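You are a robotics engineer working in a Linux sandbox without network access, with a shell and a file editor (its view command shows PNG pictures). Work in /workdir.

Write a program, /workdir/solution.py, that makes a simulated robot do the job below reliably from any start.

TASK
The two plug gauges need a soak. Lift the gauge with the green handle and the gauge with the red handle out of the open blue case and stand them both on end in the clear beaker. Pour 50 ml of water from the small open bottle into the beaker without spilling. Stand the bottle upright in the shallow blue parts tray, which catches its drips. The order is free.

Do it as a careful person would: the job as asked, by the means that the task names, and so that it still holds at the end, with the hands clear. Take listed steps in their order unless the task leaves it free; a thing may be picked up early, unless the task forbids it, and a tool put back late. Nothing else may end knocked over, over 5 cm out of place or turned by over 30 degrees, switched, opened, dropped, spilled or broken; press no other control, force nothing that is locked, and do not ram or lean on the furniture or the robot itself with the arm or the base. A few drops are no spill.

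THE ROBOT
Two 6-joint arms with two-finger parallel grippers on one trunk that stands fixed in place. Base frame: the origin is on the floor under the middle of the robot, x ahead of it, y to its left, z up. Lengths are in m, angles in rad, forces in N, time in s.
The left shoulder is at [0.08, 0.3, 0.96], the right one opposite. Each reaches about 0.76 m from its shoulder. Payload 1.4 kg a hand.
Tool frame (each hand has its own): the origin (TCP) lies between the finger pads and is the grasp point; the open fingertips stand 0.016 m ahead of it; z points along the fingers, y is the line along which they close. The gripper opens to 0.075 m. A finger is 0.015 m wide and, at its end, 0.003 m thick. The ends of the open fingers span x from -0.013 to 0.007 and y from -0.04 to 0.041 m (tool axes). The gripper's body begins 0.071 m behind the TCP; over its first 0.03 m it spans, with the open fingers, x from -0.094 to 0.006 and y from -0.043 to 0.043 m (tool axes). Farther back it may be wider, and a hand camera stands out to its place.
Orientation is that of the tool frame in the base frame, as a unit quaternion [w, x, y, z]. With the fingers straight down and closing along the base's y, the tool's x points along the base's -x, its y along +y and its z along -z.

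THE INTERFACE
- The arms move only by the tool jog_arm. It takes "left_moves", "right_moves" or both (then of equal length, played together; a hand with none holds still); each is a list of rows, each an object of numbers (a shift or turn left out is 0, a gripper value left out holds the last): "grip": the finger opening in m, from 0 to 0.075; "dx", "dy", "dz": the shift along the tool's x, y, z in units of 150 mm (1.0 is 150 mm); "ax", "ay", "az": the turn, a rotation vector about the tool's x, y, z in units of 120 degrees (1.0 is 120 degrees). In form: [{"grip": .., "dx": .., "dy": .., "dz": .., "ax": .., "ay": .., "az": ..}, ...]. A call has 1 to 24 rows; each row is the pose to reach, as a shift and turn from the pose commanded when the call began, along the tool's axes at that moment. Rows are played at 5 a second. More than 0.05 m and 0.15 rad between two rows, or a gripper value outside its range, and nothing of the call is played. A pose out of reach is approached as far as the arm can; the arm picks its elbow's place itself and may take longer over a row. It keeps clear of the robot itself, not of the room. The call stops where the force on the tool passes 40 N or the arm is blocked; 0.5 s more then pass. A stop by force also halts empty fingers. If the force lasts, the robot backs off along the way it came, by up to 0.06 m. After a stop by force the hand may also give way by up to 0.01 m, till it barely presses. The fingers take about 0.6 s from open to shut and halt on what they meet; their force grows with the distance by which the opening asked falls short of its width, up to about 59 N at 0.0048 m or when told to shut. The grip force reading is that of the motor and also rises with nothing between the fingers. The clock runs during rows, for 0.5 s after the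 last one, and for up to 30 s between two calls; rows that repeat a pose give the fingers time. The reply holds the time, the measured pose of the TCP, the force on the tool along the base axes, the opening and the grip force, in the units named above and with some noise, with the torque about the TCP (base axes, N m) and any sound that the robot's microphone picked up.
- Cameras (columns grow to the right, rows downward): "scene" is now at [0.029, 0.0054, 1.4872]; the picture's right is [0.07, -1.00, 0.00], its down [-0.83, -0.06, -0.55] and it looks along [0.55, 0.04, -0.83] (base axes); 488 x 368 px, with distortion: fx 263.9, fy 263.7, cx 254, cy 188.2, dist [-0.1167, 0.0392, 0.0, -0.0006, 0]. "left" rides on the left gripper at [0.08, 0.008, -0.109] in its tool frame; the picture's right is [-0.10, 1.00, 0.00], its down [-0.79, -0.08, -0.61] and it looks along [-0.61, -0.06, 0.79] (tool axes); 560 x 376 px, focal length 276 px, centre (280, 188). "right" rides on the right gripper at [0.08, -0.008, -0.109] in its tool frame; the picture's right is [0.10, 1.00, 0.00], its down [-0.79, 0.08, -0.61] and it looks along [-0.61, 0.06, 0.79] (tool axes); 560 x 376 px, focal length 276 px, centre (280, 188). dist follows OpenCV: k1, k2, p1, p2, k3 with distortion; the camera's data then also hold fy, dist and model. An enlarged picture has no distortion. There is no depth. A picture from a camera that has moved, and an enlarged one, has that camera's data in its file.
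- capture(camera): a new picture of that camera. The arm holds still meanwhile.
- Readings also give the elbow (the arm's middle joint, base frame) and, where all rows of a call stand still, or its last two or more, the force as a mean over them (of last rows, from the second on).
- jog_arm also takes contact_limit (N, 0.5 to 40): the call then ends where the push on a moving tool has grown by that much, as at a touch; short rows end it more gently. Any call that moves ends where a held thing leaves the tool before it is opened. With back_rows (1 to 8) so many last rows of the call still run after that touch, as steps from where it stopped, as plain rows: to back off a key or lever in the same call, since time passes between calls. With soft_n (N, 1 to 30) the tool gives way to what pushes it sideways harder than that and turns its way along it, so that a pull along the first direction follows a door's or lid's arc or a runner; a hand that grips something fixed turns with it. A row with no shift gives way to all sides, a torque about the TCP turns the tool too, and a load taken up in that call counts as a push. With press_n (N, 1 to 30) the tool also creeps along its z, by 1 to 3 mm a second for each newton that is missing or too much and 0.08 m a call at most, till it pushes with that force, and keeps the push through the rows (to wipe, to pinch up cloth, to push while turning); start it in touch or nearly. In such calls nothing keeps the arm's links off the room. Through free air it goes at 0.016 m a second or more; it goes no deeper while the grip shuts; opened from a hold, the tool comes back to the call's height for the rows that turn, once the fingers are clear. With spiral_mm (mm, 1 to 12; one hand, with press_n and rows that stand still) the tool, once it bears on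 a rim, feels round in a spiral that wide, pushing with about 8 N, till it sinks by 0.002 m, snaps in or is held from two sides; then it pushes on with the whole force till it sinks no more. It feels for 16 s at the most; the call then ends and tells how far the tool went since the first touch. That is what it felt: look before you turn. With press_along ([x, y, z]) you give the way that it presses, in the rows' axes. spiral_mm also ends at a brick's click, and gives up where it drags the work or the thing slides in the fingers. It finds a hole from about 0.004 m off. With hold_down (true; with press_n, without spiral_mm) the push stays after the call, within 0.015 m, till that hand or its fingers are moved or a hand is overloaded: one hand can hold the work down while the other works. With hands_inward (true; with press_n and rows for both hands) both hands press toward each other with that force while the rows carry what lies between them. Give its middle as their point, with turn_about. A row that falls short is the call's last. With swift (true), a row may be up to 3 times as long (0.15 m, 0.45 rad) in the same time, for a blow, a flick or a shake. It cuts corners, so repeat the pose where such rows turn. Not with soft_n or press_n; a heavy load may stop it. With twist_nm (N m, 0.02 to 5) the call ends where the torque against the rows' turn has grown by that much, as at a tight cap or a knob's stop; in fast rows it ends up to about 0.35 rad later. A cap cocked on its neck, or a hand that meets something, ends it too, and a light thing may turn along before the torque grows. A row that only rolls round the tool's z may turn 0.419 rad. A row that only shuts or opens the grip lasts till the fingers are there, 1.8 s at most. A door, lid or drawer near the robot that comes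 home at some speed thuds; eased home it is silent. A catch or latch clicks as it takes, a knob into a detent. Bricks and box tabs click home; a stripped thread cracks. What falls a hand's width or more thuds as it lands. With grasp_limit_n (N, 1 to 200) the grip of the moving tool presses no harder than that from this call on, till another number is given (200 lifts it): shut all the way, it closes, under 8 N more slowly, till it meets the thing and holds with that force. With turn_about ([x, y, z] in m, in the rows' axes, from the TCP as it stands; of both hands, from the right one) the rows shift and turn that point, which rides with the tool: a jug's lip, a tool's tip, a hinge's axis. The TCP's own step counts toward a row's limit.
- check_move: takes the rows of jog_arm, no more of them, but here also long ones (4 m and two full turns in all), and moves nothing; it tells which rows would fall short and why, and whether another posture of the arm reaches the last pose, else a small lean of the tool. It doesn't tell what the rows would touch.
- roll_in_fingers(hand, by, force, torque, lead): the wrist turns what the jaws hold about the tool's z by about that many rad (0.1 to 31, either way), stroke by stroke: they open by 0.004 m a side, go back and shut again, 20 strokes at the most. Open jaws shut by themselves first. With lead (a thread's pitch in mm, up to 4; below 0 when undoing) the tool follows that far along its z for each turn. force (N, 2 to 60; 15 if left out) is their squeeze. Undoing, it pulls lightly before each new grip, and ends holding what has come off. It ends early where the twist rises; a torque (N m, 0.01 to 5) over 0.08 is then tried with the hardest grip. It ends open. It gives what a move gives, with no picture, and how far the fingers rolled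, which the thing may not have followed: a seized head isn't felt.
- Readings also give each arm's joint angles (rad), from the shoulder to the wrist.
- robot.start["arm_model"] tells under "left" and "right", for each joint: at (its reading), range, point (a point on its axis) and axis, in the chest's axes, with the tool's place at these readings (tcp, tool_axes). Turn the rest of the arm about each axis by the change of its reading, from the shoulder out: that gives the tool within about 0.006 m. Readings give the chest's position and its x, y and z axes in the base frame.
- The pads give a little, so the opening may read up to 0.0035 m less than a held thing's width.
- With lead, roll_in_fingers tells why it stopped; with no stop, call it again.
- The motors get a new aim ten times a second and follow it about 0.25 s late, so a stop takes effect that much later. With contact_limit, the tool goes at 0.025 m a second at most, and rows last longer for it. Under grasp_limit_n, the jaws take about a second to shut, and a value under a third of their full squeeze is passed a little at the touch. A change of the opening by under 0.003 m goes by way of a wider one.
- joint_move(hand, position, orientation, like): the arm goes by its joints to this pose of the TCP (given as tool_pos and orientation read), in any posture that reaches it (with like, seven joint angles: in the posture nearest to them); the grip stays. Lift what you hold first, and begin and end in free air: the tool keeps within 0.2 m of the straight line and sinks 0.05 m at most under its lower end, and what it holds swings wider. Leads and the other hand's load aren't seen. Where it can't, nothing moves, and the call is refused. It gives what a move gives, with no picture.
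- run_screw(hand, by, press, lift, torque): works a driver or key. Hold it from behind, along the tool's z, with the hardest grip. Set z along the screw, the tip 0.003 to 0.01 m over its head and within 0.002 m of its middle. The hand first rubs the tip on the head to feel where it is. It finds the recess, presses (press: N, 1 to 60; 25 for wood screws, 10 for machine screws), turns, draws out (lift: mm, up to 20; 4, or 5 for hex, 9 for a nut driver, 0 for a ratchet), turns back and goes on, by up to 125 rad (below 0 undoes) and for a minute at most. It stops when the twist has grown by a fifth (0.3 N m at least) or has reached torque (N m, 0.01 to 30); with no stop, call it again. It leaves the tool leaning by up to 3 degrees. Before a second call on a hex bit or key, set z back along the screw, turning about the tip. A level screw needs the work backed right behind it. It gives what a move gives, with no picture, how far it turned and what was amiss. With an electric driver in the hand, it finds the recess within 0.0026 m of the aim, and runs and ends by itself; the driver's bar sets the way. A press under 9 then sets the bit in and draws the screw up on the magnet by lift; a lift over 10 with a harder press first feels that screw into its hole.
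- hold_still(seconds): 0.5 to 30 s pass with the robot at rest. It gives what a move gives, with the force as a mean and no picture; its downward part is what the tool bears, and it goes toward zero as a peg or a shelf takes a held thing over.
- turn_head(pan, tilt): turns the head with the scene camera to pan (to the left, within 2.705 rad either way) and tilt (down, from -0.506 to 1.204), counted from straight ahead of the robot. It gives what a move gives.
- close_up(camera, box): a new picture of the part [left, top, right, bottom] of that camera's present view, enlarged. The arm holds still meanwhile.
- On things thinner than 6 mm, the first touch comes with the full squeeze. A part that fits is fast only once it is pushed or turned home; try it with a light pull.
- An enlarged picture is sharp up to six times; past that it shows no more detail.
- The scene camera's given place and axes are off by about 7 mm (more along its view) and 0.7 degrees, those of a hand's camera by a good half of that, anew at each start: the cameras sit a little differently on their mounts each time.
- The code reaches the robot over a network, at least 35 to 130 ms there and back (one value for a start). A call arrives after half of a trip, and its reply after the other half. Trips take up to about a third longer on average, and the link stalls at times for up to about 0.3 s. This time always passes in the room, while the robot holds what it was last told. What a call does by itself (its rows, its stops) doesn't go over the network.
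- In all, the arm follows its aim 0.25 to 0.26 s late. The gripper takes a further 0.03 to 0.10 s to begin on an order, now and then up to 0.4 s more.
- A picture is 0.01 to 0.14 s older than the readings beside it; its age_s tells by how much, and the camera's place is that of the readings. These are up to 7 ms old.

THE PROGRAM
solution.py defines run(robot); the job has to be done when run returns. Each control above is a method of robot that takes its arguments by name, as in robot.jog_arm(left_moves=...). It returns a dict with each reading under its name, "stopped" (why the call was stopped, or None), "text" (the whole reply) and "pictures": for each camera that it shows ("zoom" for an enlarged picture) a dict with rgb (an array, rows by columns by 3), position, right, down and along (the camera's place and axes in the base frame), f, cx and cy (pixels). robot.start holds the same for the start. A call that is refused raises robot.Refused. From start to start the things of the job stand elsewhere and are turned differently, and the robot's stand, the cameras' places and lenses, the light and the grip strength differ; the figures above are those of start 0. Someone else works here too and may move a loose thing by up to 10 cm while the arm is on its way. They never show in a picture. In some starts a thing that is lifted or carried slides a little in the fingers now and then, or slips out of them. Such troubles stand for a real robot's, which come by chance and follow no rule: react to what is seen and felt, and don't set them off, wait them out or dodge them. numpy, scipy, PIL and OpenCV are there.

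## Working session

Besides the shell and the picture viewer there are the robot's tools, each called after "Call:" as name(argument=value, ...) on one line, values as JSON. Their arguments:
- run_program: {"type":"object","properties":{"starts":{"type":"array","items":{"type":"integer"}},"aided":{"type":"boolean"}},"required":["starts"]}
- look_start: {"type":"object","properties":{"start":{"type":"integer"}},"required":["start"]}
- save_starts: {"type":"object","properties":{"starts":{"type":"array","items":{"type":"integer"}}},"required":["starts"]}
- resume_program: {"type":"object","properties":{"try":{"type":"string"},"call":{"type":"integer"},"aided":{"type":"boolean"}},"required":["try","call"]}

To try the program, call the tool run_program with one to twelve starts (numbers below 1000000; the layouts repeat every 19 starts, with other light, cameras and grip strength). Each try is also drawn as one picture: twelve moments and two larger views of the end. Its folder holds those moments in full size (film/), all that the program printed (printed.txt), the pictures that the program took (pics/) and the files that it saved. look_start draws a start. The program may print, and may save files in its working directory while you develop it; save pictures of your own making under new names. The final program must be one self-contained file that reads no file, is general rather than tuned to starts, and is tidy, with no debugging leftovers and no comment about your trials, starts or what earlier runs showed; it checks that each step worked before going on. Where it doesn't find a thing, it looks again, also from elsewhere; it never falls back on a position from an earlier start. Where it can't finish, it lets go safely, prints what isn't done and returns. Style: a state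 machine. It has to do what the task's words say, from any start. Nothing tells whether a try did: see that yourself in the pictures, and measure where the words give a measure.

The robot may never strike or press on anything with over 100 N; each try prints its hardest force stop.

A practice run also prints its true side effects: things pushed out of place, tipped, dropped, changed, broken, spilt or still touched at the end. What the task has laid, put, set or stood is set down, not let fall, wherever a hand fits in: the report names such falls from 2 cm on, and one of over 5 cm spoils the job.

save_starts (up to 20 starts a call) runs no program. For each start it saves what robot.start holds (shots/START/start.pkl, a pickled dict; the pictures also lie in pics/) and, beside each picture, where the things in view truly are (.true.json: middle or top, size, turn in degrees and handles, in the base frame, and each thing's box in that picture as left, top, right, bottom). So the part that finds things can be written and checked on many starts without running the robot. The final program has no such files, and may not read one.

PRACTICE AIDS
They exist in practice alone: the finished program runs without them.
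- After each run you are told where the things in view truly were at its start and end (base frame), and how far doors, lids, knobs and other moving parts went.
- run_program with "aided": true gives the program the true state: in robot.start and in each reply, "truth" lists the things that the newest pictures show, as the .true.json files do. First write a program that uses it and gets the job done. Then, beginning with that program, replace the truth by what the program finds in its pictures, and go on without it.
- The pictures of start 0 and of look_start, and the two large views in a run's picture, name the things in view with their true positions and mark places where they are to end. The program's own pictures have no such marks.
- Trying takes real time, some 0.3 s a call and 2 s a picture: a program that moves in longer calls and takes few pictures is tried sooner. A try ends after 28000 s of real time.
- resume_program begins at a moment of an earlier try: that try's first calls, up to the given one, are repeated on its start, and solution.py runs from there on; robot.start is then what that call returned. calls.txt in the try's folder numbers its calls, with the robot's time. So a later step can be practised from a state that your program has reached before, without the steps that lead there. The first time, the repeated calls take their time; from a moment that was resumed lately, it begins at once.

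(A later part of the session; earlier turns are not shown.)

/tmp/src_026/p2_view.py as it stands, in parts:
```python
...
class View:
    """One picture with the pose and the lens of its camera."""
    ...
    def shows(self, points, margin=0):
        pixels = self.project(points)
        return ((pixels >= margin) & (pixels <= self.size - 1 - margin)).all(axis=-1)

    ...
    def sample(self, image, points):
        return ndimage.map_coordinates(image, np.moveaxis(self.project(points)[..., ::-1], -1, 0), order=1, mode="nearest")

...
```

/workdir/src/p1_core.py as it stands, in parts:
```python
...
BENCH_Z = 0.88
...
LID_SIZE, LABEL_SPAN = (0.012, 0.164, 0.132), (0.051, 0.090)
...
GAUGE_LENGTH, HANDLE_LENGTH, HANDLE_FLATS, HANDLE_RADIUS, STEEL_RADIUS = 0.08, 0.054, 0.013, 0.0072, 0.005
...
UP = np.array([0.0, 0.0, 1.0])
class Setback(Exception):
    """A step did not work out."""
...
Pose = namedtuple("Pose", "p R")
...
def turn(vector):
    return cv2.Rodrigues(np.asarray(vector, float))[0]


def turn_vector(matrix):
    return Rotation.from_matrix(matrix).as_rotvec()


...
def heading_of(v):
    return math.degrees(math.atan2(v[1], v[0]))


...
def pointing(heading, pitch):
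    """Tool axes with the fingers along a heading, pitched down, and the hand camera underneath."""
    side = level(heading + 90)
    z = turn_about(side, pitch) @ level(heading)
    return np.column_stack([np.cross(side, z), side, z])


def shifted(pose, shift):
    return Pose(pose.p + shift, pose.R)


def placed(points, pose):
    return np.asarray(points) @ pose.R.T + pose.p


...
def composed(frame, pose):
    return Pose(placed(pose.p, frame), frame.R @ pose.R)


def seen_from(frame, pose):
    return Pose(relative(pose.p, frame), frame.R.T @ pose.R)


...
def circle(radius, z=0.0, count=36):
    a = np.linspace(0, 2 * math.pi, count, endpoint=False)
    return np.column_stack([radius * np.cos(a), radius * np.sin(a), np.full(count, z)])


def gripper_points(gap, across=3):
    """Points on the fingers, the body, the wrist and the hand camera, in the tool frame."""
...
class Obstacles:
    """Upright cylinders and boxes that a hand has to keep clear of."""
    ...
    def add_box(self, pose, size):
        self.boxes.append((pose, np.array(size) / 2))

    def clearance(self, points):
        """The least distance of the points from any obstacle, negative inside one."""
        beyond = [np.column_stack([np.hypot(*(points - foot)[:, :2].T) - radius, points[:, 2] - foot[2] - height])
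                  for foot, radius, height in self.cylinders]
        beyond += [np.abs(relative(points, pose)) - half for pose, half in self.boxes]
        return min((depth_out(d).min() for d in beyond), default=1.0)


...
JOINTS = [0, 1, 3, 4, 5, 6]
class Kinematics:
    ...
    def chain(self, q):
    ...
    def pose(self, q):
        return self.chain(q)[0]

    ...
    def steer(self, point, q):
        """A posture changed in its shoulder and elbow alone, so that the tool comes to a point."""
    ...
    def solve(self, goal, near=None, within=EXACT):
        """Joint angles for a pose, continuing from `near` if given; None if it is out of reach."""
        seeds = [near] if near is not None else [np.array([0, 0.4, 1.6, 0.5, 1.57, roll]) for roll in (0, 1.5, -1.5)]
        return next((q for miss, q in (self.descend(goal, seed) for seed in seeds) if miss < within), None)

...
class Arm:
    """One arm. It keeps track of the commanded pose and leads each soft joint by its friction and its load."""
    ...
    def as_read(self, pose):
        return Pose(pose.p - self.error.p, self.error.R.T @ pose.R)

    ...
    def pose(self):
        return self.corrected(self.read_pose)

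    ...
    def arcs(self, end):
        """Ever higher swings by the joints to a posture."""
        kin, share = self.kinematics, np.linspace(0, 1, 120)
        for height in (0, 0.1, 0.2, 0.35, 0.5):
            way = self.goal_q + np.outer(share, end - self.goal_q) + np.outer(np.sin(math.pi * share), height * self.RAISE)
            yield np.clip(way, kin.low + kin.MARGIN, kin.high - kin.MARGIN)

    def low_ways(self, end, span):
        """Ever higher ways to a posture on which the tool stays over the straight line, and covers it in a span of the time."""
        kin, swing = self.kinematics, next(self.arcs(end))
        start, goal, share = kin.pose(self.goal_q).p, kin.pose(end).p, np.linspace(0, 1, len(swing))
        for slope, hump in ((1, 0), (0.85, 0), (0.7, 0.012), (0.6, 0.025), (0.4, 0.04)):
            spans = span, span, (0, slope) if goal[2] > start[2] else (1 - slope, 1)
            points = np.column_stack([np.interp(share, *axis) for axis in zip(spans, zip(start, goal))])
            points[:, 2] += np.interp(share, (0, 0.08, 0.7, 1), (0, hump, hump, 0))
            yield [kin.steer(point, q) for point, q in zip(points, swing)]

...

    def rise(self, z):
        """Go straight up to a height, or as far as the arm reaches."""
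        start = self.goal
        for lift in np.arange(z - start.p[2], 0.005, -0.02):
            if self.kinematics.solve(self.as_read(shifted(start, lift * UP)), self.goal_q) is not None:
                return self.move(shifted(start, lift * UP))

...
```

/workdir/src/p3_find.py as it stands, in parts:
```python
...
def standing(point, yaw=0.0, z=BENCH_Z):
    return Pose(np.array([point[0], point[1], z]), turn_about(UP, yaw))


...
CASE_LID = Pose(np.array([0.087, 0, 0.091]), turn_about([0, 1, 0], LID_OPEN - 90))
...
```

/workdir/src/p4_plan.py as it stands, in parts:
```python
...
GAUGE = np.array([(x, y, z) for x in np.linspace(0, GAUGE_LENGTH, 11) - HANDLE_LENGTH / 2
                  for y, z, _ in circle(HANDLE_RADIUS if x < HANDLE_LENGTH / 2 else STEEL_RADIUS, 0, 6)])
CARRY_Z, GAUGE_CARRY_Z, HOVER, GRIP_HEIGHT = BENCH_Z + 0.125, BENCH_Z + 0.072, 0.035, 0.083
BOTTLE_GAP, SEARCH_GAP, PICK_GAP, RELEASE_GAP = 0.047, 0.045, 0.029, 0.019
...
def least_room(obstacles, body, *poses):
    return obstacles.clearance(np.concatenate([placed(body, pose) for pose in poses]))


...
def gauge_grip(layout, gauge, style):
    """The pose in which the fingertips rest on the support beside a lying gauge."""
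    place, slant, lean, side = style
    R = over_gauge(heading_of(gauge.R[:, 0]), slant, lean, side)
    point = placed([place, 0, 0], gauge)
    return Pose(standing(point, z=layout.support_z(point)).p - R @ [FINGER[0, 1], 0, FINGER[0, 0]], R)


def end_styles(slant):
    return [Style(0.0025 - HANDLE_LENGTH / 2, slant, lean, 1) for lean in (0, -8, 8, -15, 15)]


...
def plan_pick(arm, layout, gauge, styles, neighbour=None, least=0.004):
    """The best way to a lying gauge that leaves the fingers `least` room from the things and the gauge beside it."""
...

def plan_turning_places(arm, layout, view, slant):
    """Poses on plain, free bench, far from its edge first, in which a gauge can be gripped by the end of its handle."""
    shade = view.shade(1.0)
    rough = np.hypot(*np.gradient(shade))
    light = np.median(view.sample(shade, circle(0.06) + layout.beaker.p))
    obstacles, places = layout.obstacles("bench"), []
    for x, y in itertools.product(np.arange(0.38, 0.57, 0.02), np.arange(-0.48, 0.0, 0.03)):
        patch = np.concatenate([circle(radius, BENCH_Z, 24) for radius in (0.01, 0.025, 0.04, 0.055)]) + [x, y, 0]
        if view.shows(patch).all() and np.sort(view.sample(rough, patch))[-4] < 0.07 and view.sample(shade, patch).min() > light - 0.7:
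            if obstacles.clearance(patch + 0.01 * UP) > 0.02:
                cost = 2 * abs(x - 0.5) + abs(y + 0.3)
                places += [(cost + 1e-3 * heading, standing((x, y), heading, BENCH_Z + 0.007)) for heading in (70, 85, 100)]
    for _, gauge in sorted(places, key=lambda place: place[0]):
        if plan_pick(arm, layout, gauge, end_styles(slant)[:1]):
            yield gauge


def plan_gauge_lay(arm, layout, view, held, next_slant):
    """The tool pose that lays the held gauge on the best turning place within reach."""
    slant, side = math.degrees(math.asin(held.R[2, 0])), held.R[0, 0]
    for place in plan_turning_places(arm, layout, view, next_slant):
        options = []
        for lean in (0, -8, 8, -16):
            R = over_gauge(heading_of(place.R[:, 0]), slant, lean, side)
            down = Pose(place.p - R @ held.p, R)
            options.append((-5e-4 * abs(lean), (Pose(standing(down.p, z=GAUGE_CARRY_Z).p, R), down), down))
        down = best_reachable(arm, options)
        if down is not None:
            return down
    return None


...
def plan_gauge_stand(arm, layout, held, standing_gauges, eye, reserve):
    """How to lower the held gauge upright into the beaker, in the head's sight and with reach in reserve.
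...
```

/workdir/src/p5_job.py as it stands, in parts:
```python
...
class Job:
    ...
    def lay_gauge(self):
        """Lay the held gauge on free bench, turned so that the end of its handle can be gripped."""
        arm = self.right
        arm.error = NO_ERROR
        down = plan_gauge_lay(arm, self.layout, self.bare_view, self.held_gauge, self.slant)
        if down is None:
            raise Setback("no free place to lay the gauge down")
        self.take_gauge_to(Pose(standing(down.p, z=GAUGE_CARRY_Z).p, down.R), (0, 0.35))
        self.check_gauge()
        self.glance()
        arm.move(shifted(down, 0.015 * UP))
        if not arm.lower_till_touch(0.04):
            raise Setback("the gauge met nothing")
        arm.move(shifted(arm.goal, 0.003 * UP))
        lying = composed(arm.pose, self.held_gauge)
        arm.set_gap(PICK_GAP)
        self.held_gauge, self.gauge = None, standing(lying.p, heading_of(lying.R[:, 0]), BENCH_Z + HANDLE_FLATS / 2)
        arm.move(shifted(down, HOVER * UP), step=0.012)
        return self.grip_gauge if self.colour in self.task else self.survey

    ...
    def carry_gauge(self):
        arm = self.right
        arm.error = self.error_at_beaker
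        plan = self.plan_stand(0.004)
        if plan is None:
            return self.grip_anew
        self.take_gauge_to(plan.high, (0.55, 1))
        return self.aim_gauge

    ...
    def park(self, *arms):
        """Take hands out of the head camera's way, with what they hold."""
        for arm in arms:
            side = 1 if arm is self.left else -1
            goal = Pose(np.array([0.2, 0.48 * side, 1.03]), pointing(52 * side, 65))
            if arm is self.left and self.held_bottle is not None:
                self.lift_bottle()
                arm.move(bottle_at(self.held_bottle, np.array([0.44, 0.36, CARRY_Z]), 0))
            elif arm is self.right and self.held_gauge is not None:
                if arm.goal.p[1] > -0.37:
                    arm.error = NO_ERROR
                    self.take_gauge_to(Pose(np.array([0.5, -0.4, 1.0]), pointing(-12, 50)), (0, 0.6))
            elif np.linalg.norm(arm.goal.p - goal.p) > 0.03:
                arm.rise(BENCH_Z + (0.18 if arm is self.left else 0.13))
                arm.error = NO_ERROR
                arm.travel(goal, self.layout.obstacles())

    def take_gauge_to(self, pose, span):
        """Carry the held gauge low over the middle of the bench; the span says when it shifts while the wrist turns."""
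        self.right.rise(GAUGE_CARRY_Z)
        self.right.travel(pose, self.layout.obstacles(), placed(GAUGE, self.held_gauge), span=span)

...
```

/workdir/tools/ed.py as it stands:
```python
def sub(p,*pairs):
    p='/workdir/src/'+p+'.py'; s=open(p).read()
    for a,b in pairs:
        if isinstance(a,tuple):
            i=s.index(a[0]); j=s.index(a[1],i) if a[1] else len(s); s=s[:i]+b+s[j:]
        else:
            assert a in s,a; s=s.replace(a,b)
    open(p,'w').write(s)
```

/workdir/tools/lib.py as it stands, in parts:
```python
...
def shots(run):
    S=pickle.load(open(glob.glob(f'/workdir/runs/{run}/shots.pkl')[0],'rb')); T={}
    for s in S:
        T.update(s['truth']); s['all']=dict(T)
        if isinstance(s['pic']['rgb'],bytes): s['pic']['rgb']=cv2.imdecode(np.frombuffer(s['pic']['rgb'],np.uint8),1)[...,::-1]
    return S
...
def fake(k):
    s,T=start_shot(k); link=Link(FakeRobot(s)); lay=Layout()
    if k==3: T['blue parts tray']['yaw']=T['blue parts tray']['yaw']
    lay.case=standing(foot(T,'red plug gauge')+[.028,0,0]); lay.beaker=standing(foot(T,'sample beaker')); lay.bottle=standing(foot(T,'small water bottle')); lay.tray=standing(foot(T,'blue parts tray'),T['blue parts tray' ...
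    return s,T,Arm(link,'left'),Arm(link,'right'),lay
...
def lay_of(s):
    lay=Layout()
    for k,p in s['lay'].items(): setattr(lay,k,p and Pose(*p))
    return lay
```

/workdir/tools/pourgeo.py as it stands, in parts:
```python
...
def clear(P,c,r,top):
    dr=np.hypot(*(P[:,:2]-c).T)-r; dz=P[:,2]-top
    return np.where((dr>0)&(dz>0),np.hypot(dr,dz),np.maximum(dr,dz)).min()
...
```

View /workdir/view/a.png

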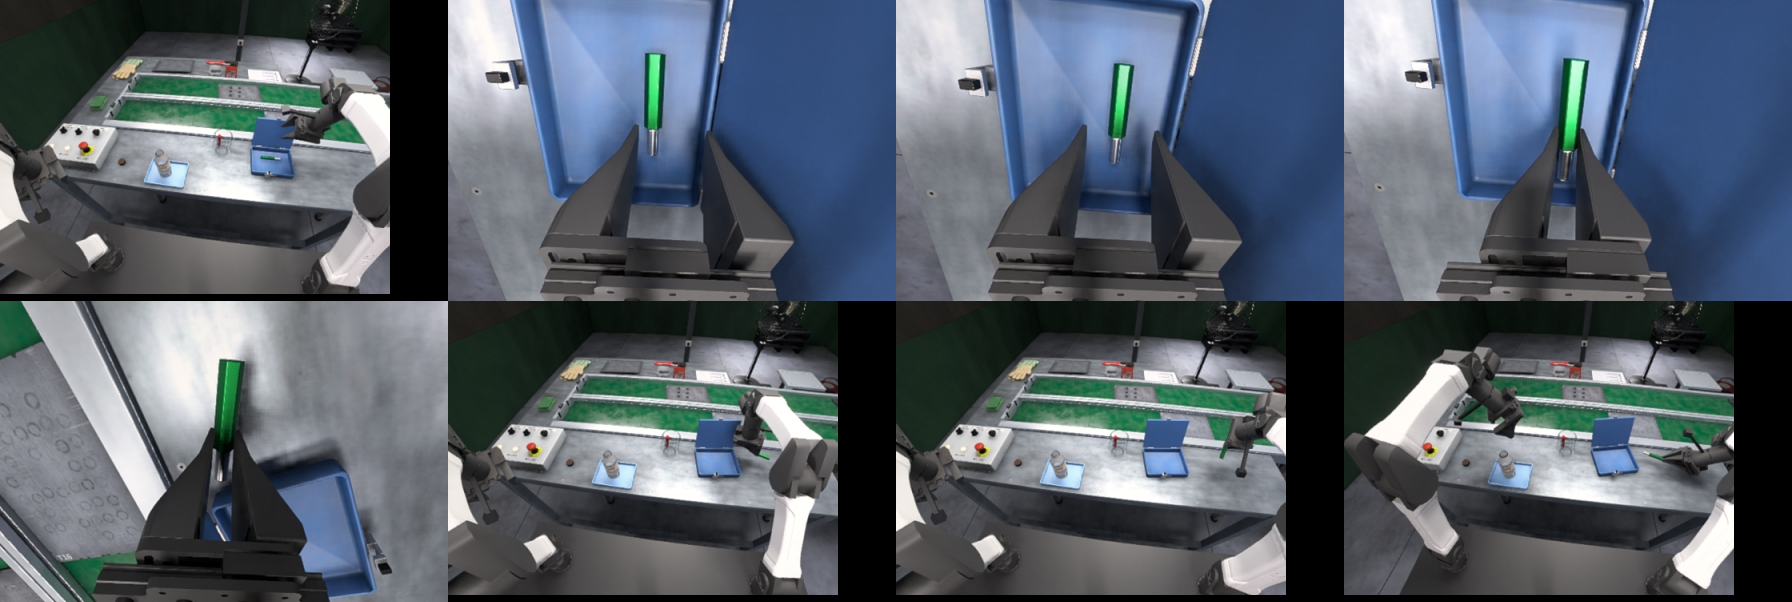

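```bash
cd /workdir; cat > /tmp/e1.py <<'E'
exec(open('/workdir/tools/ed.py').read())
sub('p1_core',
(('    def low_ways(self','    def rise(self'),
'''    def low_ways(self, end, turn_first):
        """Ever higher ways to a posture on which the tool keeps over the straight line and turns at one end of it."""
        kin, share = self.kinematics, np.linspace(0, 1, 120)
        start, goal = kin.pose(self.goal_q).p, kin.pose(end).p
        shift, twist = ((0.6, 1), (0, 0.7)) if turn_first else ((0, 0.35), (0.3, 1))
        swing = self.goal_q + np.outer(np.interp(share, twist, (0, 1)), end - self.goal_q)
        for slope, hump in ((1, 0), (0.85, 0), (0.7, 0.012), (0.6, 0.025), (0.4, 0.04)):
            climb = (0, slope) if goal[2] > start[2] else (1 - slope, 1)
            points = np.column_stack([np.interp(share, *axis) for axis in zip((shift, shift, climb), zip(start, goal))])
            points[:, 2] += np.interp(share, (0, 0.08, 0.85, 1), (0, hump, hump, 0))
            yield [kin.steer(point, q) for point, q in zip(points, swing)]

    def travel(self, goal, obstacles, load=(), grip=None, turn_first=False):
        """Go by the joints to a pose, as high as the obstacles call for. A load goes slowly, low and straight if it can."""
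        kin = self.kinematics
        end = kin.solve(self.as_read(goal))
        if end is None:
            raise Setback(f"a pose is out of the {self.side} arm's reach")
        body, tried = np.array([*gripper_points(max(self.gap, grip or 0)), *load]), []
        ways, step, leeway = self.arcs(end), 0.03, 0
        if len(load):
            ways, step, leeway = itertools.chain(self.low_ways(end, turn_first), ways), 0.02, 0.012
        for way in ways:
            poses = [kin.pose(q) for q in (*way[::4], end)]
            room = np.array([obstacles.clearance(placed(body, pose) + leeway * UP) for pose in poses])
            wanted = [room[k] + 0.15 * np.linalg.norm([pose.p - poses[k].p for pose in poses], axis=1) for k in (0, -1)]
            tried.append(((room - np.min(wanted, axis=0).clip(max=0.035)).min(), way))
            if tried[-1][0] > -0.004:
                break
        way = max(tried, key=lambda option: option[0])[1]
        poses = [kin.pose(q) for q in way]
        rows = np.cumsum([0] + [max(np.linalg.norm(b.p - a.p) / step, np.linalg.norm(turn_vector(a.R.T @ b.R)) / 0.1)
                                for a, b in zip(poses, poses[1:])])
        self.play([way[min(np.searchsorted(rows, row), len(way) - 1)]
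                   for row in np.linspace(0, rows[-1], math.ceil(rows[-1]) + 2)[1:]], grip)

'''))
sub('p4_plan',
(('def plan_turning_places','def plan_gauge_lay'),
'''def plan_turning_places(arm, layout, view, slant):
    """Poses on plain, free bench in which a gauge can be gripped by the end of its handle.

    The best come first: midway between the bench's edges, and far enough from the lid for the hand to turn.
    """
    shade = view.shade(1.0)
    rough = np.hypot(*np.gradient(shade))
    light = np.median(view.sample(shade, circle(0.06) + layout.beaker.p))
    obstacles, spots, places = layout.obstacles("bench"), [], []
    for x, y in itertools.product(np.arange(0.36, 0.65, 0.02), np.arange(-0.48, 0.0, 0.02)):
        patch = np.concatenate([circle(radius, BENCH_Z, 24) for radius in (0.01, 0.025, 0.04, 0.055)]) + [x, y, 0]
        plain = np.sort(view.sample(rough, patch))[-4] < 0.07 and view.sample(shade, patch).min() > light - 0.7
        if plain and view.shows(patch).all() and obstacles.clearance(patch + 0.01 * UP) > 0.02:
            spots.append((x, y))
    for x, y in spots:
        cramped = max(0.15 - obstacles.clearance(np.array([[x, y, BENCH_Z + 0.14]])), 0)
        cost = abs(x - np.median(spots, axis=0)[0]) + 0.4 * abs(y + 0.28) + 3 * cramped
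        places += [(cost + 1e-3 * heading, standing((x, y), heading, BENCH_Z + 0.007)) for heading in (70, 85, 100)]
    for _, gauge in sorted(places, key=lambda place: place[0]):
        if plan_pick(arm, layout, gauge, end_styles(slant)[:1]):
            yield gauge


'''),
('''    for place in plan_turning_places(arm, layout, view, next_slant):
''','''    obstacles, body = layout.obstacles("bench"), gripper_points(PICK_GAP)
    for place in plan_turning_places(arm, layout, view, next_slant):
'''),
('''            options.append((-5e-4 * abs(lean), (Pose(standing(down.p, z=GAUGE_CARRY_Z).p, R), down), down))
''','''            poses = Pose(standing(down.p, z=GAUGE_CARRY_Z).p, R), down
            if least_room(obstacles, body, *poses) > 0.03:
                options.append((-5e-4 * abs(lean), poses, down))
'''))
sub('p5_job',
('down.R), (0, 0.35))','down.R))'),
('self.take_gauge_to(plan.high, (0.55, 1))','self.take_gauge_to(plan.high, turn_first=True)'),
('pointing(-12, 50)), (0, 0.6))','pointing(-12, 50)))'),
('''    def take_gauge_to(self, pose, span):
        """Carry the held gauge low over the middle of the bench; the span says when it shifts while the wrist turns."""''',
'''    def take_gauge_to(self, pose, turn_first=False):
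        """Carry the held gauge low over the middle of the bench, where it stays within reach if it slips."""'''),
('span=span)','turn_first=turn_first)'))
E
python3 /tmp/e1.py; cat > /tmp/a5.py <<'E'
exec(open('/workdir/tools/lib.py').read())
rec=[]
def play(self,postures,grip=None):
    for q in postures: rec.append(q); self.goal_q=q
Arm.play=play
def show(A,held,lay,every=6):
    body=np.r_[gripper_points(.014),placed(GAUGE,held)]; ob=lay.obstacles(); lid=Obstacles(); lid.add_box(composed(lay.case,CASE_LID),LID_SIZE)
    P=[A.kinematics.pose(q) for q in rec]
    mid=np.array([placed([.013,0,0],composed(p,held)) for p in P]); low=[placed(GAUGE,composed(p,held))[:,2].min()-BENCH_Z for p in P]
    L=[round(1000*lid.clearance(placed(body,p))) for p in P]
    r=f'n{len(rec)} x {mid[:,0].min():.2f}-{mid[:,0].max():.2f} room {1000*min(ob.clearance(placed(body,p)) for p in P):.0f} lid {L[0]}>{min(L[2:])}>{min(L[8:])} low {1000*min(low):.0f}-{1000*max(low):.0f}'; rec.clear(); return r
st,T,L,A,_=fake(7); eye=np.array([.03,0,1.487])
for run in sys.argv[1:]:
    S=shots(run)
    for i,s in enumerate(S):
        if s['tag']=='grip_gauge' and s['hg'] is not None:
            lay=lay_of(s); held=Pose(*s['hg']); A.goal_q=np.array(s['read']['right_joint angles'])[JOINTS]
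            if abs(placed([-HANDLE_LENGTH/2,0,0],held)[0])<0.014: continue
            t=time.time()
            view=View([x for x in S[:i] if x['cam']=='scene' and not x['zoom'] and x['tag']=='seek_gauge'][-1]['pic'])
            down=plan_gauge_lay(A,lay,view,held,34); A.rise(GAUGE_CARRY_Z)
            A.travel(Pose(standing(down.p,z=GAUGE_CARRY_Z).p,down.R),lay.obstacles(),placed(GAUGE,held)); g=composed(down,held)
            a=f'{run[9:]} case {lay.case.p[:2].round(2)} at {g.p[:2].round(2)} {heading_of(g.R[:,0]):.0f} {time.time()-t:.0f}s '+show(A,held,lay)
            g=standing(g.p,heading_of(g.R[:,0]),BENCH_Z+.007); grip=gauge_grip(lay,g,end_styles(34)[0]); held=seen_from(grip,g); A.goal_q=A.kinematics.solve(shifted(grip,HOVER*UP))
            plan=plan_gauge_stand(A,lay,held,[],eye,0.004) 
            if plan is None: print(a); continue
            A.rise(GAUGE_CARRY_Z); A.travel(plan.high,lay.obstacles(),placed(GAUGE,held),turn_first=True); b=show(A,held,lay)
            A.travel(Pose(np.array([0.5,-0.4,1.0]),pointing(-12,50)),lay.obstacles(),placed(GAUGE,held)); print(a,'|',b,'|',show(A,held,lay))
E
python3 /tmp/a5.py $(cd runs; ls -d 028_*) 026_start13 027_start10
```

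```text
33 case [ 0.48 -0.2 ] at [ 0.46 -0.38] 70 1s n42 x 0.44-0.46 room 19 lid 83>42>42 low 55-68 | n45 x 0.45-0.53 room 20 lid 88>46>46 low 58-122 | n28 x 0.50-0.53 room 24 lid 75>31>33 low 36-120
33 case [ 0.48 -0.2 ] at [ 0.46 -0.44] 70 1s n44 x 0.46-0.50 room 27 lid 33>42>67 low 40-56 | n46 x 0.45-0.53 room 20 lid 133>48>48 low 40-122 | n28 x 0.50-0.53 room 24 lid 78>36>38 low 36-120
34 case [ 0.47 -0.2 ] at [ 0.42 -0.4 ] 70 1s n42 x 0.42-0.44 room 27 lid 70>62>62 low 53-56 | n46 x 0.41-0.53 room 21 lid 114>52>52 low 58-122 | n31 x 0.50-0.53 room 28 lid 63>28>28 low 36-163
34 case [ 0.47 -0.2 ] at [ 0.42 -0.4 ] 70 0s n44 x 0.42-0.49 room 24 lid 24>39>64 low 55-56 | n46 x 0.41-0.53 room 21 lid 117>56>56 low 58-122 | n28 x 0.50-0.53 room 24 lid 67>28>29 low 36-120
35 case [ 0.52 -0.21] at [ 0.48 -0.4 ] 70 0s n41 x 0.48-0.49 room 17 lid 82>57>57 low 52-56 | n44 x 0.47-0.56 room 20 lid 108>67>67 low 58-122 | n27 x 0.50-0.55 room 23 lid 91>61>66 low 36-120
35 case [ 0.52 -0.21] at [ 0.5 -0.4] 70 0s n43 x 0.50-0.54 room 27 lid 42>50>61 low 50-56 | n43 x 0.49-0.56 room 19 lid 91>59>59 low 40-122 | n27 x 0.50-0.55 room 23 lid 89>58>64 low 36-120
36 case [ 0.51 -0.15] at [ 0.46 -0.34] 70 1s n41 x 0.46-0.49 room 27 lid 69>63>63 low 54-56 | n44 x 0.44-0.55 room 20 lid 115>74>74 low 58-122 | n29 x 0.50-0.55 room 24 lid 87>62>65 low 36-120
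36 case [ 0.51 -0.15] at [ 0.46 -0.34] 70 0s n44 x 0.46-0.54 room 27 lid 34>46>73 low 54-56 | n44 x 0.44-0.55 room 20 lid 113>72>72 low 58-122 | n29 x 0.50-0.54 room 24 lid 86>59>63 low 36-120
37 case [ 0.52 -0.15] at [ 0.48 -0.34] 70 1s n40 x 0.48-0.49 room 28 lid 74>62>62 low 50-56 | n45 x 0.47-0.55 room 21 lid 106>64>64 low 58-122 | n28 x 0.50-0.54 room 24 lid 117>56>58 low 36-120
37 case [ 0.52 -0.15] at [ 0.48 -0.34] 70 0s n42 x 0.48-0.54 room 27 lid 39>49>78 low 52-56 | n45 x 0.47-0.55 room 21 lid 111>68>68 low 58-122 | n28 x 0.50-0.54 room 24 lid 120>60>62 low 36-120
38 case [ 0.52 -0.14] at [ 0.48 -0.32] 70 1s n40 x 0.48-0.49 room 28 lid 77>49>49 low 53-56 | n43 x 0.46-0.52 room 19 lid 101>84>84 low 58-122 | n28 x 0.50-0.52 room 24 lid 94>78>79 low 36-120
38 case [ 0.52 -0.14] at [ 0.48 -0.32] 70 0s n42 x 0.48-0.54 room 27 lid 36>47>66 low 52-56 | n43 x 0.46-0.52 room 19 lid 98>84>84 low 58-122 | n28 x 0.50-0.52 room 24 lid 94>77>77 low 36-120
39 case [ 0.52 -0.17] at [ 0.5  -0.36] 70 0s n41 x 0.48-0.51 room 19 lid 77>48>48 low 49-56 | n44 x 0.48-0.50 room 21 lid 93>98>111 low 58-123 | n27 x 0.48-0.50 room 25 lid 172>105>105 low 36-121
39 case [ 0.52 -0.17] at [ 0.5  -0.36] 70 0s n41 x 0.50-0.53 room 27 lid 41>49>49 low 48-56 | n44 x 0.48-0.50 room 21 lid 93>99>112 low 58-123 | n27 x 0.48-0.50 room 25 lid 173>107>107 low 36-121
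40 case [ 0.53 -0.15] at [ 0.48 -0.34] 70 0s n41 x 0.48-0.49 room 22 lid 83>65>65 low 50-56 | n44 x 0.46-0.48 room 21 lid 109>116>130 low 58-123 | n28 x 0.48-0.50 room 24 lid 148>112>112 low 36-121
40 case [ 0.53 -0.15] at [ 0.48 -0.34] 70 0s n41 x 0.48-0.54 room 27 lid 42>53>66 low 49-56 | n44 x 0.46-0.48 room 21 lid 109>117>131 low 58-123 | n28 x 0.48-0.50 room 24 lid 150>113>113 low 36-121
40 case [ 0.53 -0.15] at [ 0.5 -0.4] 70 0s n24 x 0.49-0.51 room 54 lid 96>117>117 low 56-57 | n45 x 0.48-0.50 room 20 lid 138>120>120 low 40-123 | n28 x 0.48-0.50 room 24 lid 150>113>113 low 36-121
41 case [ 0.48 -0.09] at [ 0.44 -0.32] 70 1s n43 x 0.44-0.45 room 23 lid 71>60>60 low 47-56 | n43 x 0.43-0.44 room 21 lid 131>123>123 low 58-123 | n28 x 0.43-0.50 room 25 lid 138>89>89 low 36-121
42 case [ 0.56 -0.2 ] at [ 0.52 -0.4 ] 70 0s n41 x 0.52-0.54 room 27 lid 82>71>71 low 46-56 | n43 x 0.51-0.61 room 21 lid 113>56>56 low 38-122 | n26 x 0.50-0.60 room 24 lid 130>62>70 low 36-120
42 case [ 0.57 -0.2 ] at [ 0.52 -0.4 ] 70 0s n43 x 0.52-0.59 room 26 lid 39>52>85 low 49-56 | n43 x 0.51-0.61 room 21 lid 115>60>60 low 38-122 | n26 x 0.50-0.60 room 24 lid 131>65>73 low 36-120
43 case [ 0.51 -0.11] at [ 0.48 -0.3 ] 70 0s n41 x 0.48-0.49 room 14 lid 67>48>48 low 40-56 | n45 x 0.44-0.48 room 21 lid 99>107>129 low 58-123 | n30 x 0.44-0.50 room 25 lid 184>117>117 low 36-121
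43 case [ 0.5  -0.11] at [ 0.48 -0.32] 70 1s n42 x 0.48-0.54 room 14 lid 21>30>49 low 41-56 | n45 x 0.44-0.48 room 21 lid 106>112>123 low 58-123 | n30 x 0.44-0.50 room 25 lid 172>108>108 low 36-121
47 case [ 0.48 -0.1 ] at [ 0.44 -0.34] 70 1s n45 x 0.44-0.45 room 23 lid 68>64>64 low 43-56 | n45 x 0.42-0.44 room 21 lid 138>125>125 low 58-123 | n29 x 0.43-0.50 room 25 lid 152>88>88 low 36-121
47 case [ 0.48 -0.1 ] at [ 0.44 -0.32] 70 1s n46 x 0.44-0.49 room 27 lid 30>40>61 low 49-56 | n45 x 0.42-0.44 room 21 lid 123>124>124 low 58-123 | n29 x 0.43-0.50 room 24 lid 150>87>87 low 36-121
13 case [ 0.54 -0.1 ] at [ 0.5  -0.34] 70 1s n45 x 0.49-0.51 room 14 lid 90>69>69 low 40-56 | n47 x 0.49-0.62 room 20 lid 137>25>25 low 54-121 | n33 x 0.50-0.61 room 26 lid 91>26>33 low 36-145
13 case [ 0.54 -0.1 ] at [ 0.5 -0.3] 70 1s n43 x 0.50-0.54 room 26 lid 52>60>77 low 49-56 | n45 x 0.49-0.62 room 20 lid 108>27>27 low 56-121 | n33 x 0.50-0.61 room 27 lid 91>27>33 low 36-145
10 case [ 0.58 -0.11] at [ 0.54 -0.36] 70 1s n48 x 0.54-0.56 room 28 lid 77>73>73 low 44-67 | n46 x 0.53-0.58 room 21 lid 146>83>83 low 58-122 | n29 x 0.50-0.58 room 23 lid 122>91>98 low 36-120
10 case [ 0.57 -0.11] at [ 0.54 -0.3 ] 70 1s n43 x 0.54-0.59 room 37 lid 43>54>71 low 55-68 | n44 x 0.53-0.58 room 20 lid 102>82>82 low 58-122 | n29 x 0.50-0.58 room 23 lid 120>88>96 low 36-120
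```

```bash
cd /workdir && ls && cat tools/build.sh && wc -l src/*.py && ls runs | tail -5
```

```text
__pycache__
pics
runs
shots
solution.py
src
start0
tools
view
#!/bin/bash
# build.sh [dev [extra.py]]
cd /workdir
cat src/p[0-9]_*.py > solution.py
[ "$1" = dev ] && cat src/dev.py $2 >> solution.py
python -m py_compile solution.py && wc -l solution.py
   165 src/base0.py
   100 src/dev.py
   440 src/p1_core.py
   197 src/p2_view.py
   314 src/p3_find.py
   355 src/p4_plan.py
   600 src/p5_job.py
    12 src/x_aim.py
    27 src/x_fric.py
     2 src/x_gauges.py
    11 src/x_rim.py
    15 src/x_side.py
    12 src/x_survey.py
    15 src/x_watch.py
  2265 total
028_start40
028_start41
028_start42
028_start43
028_start47
```

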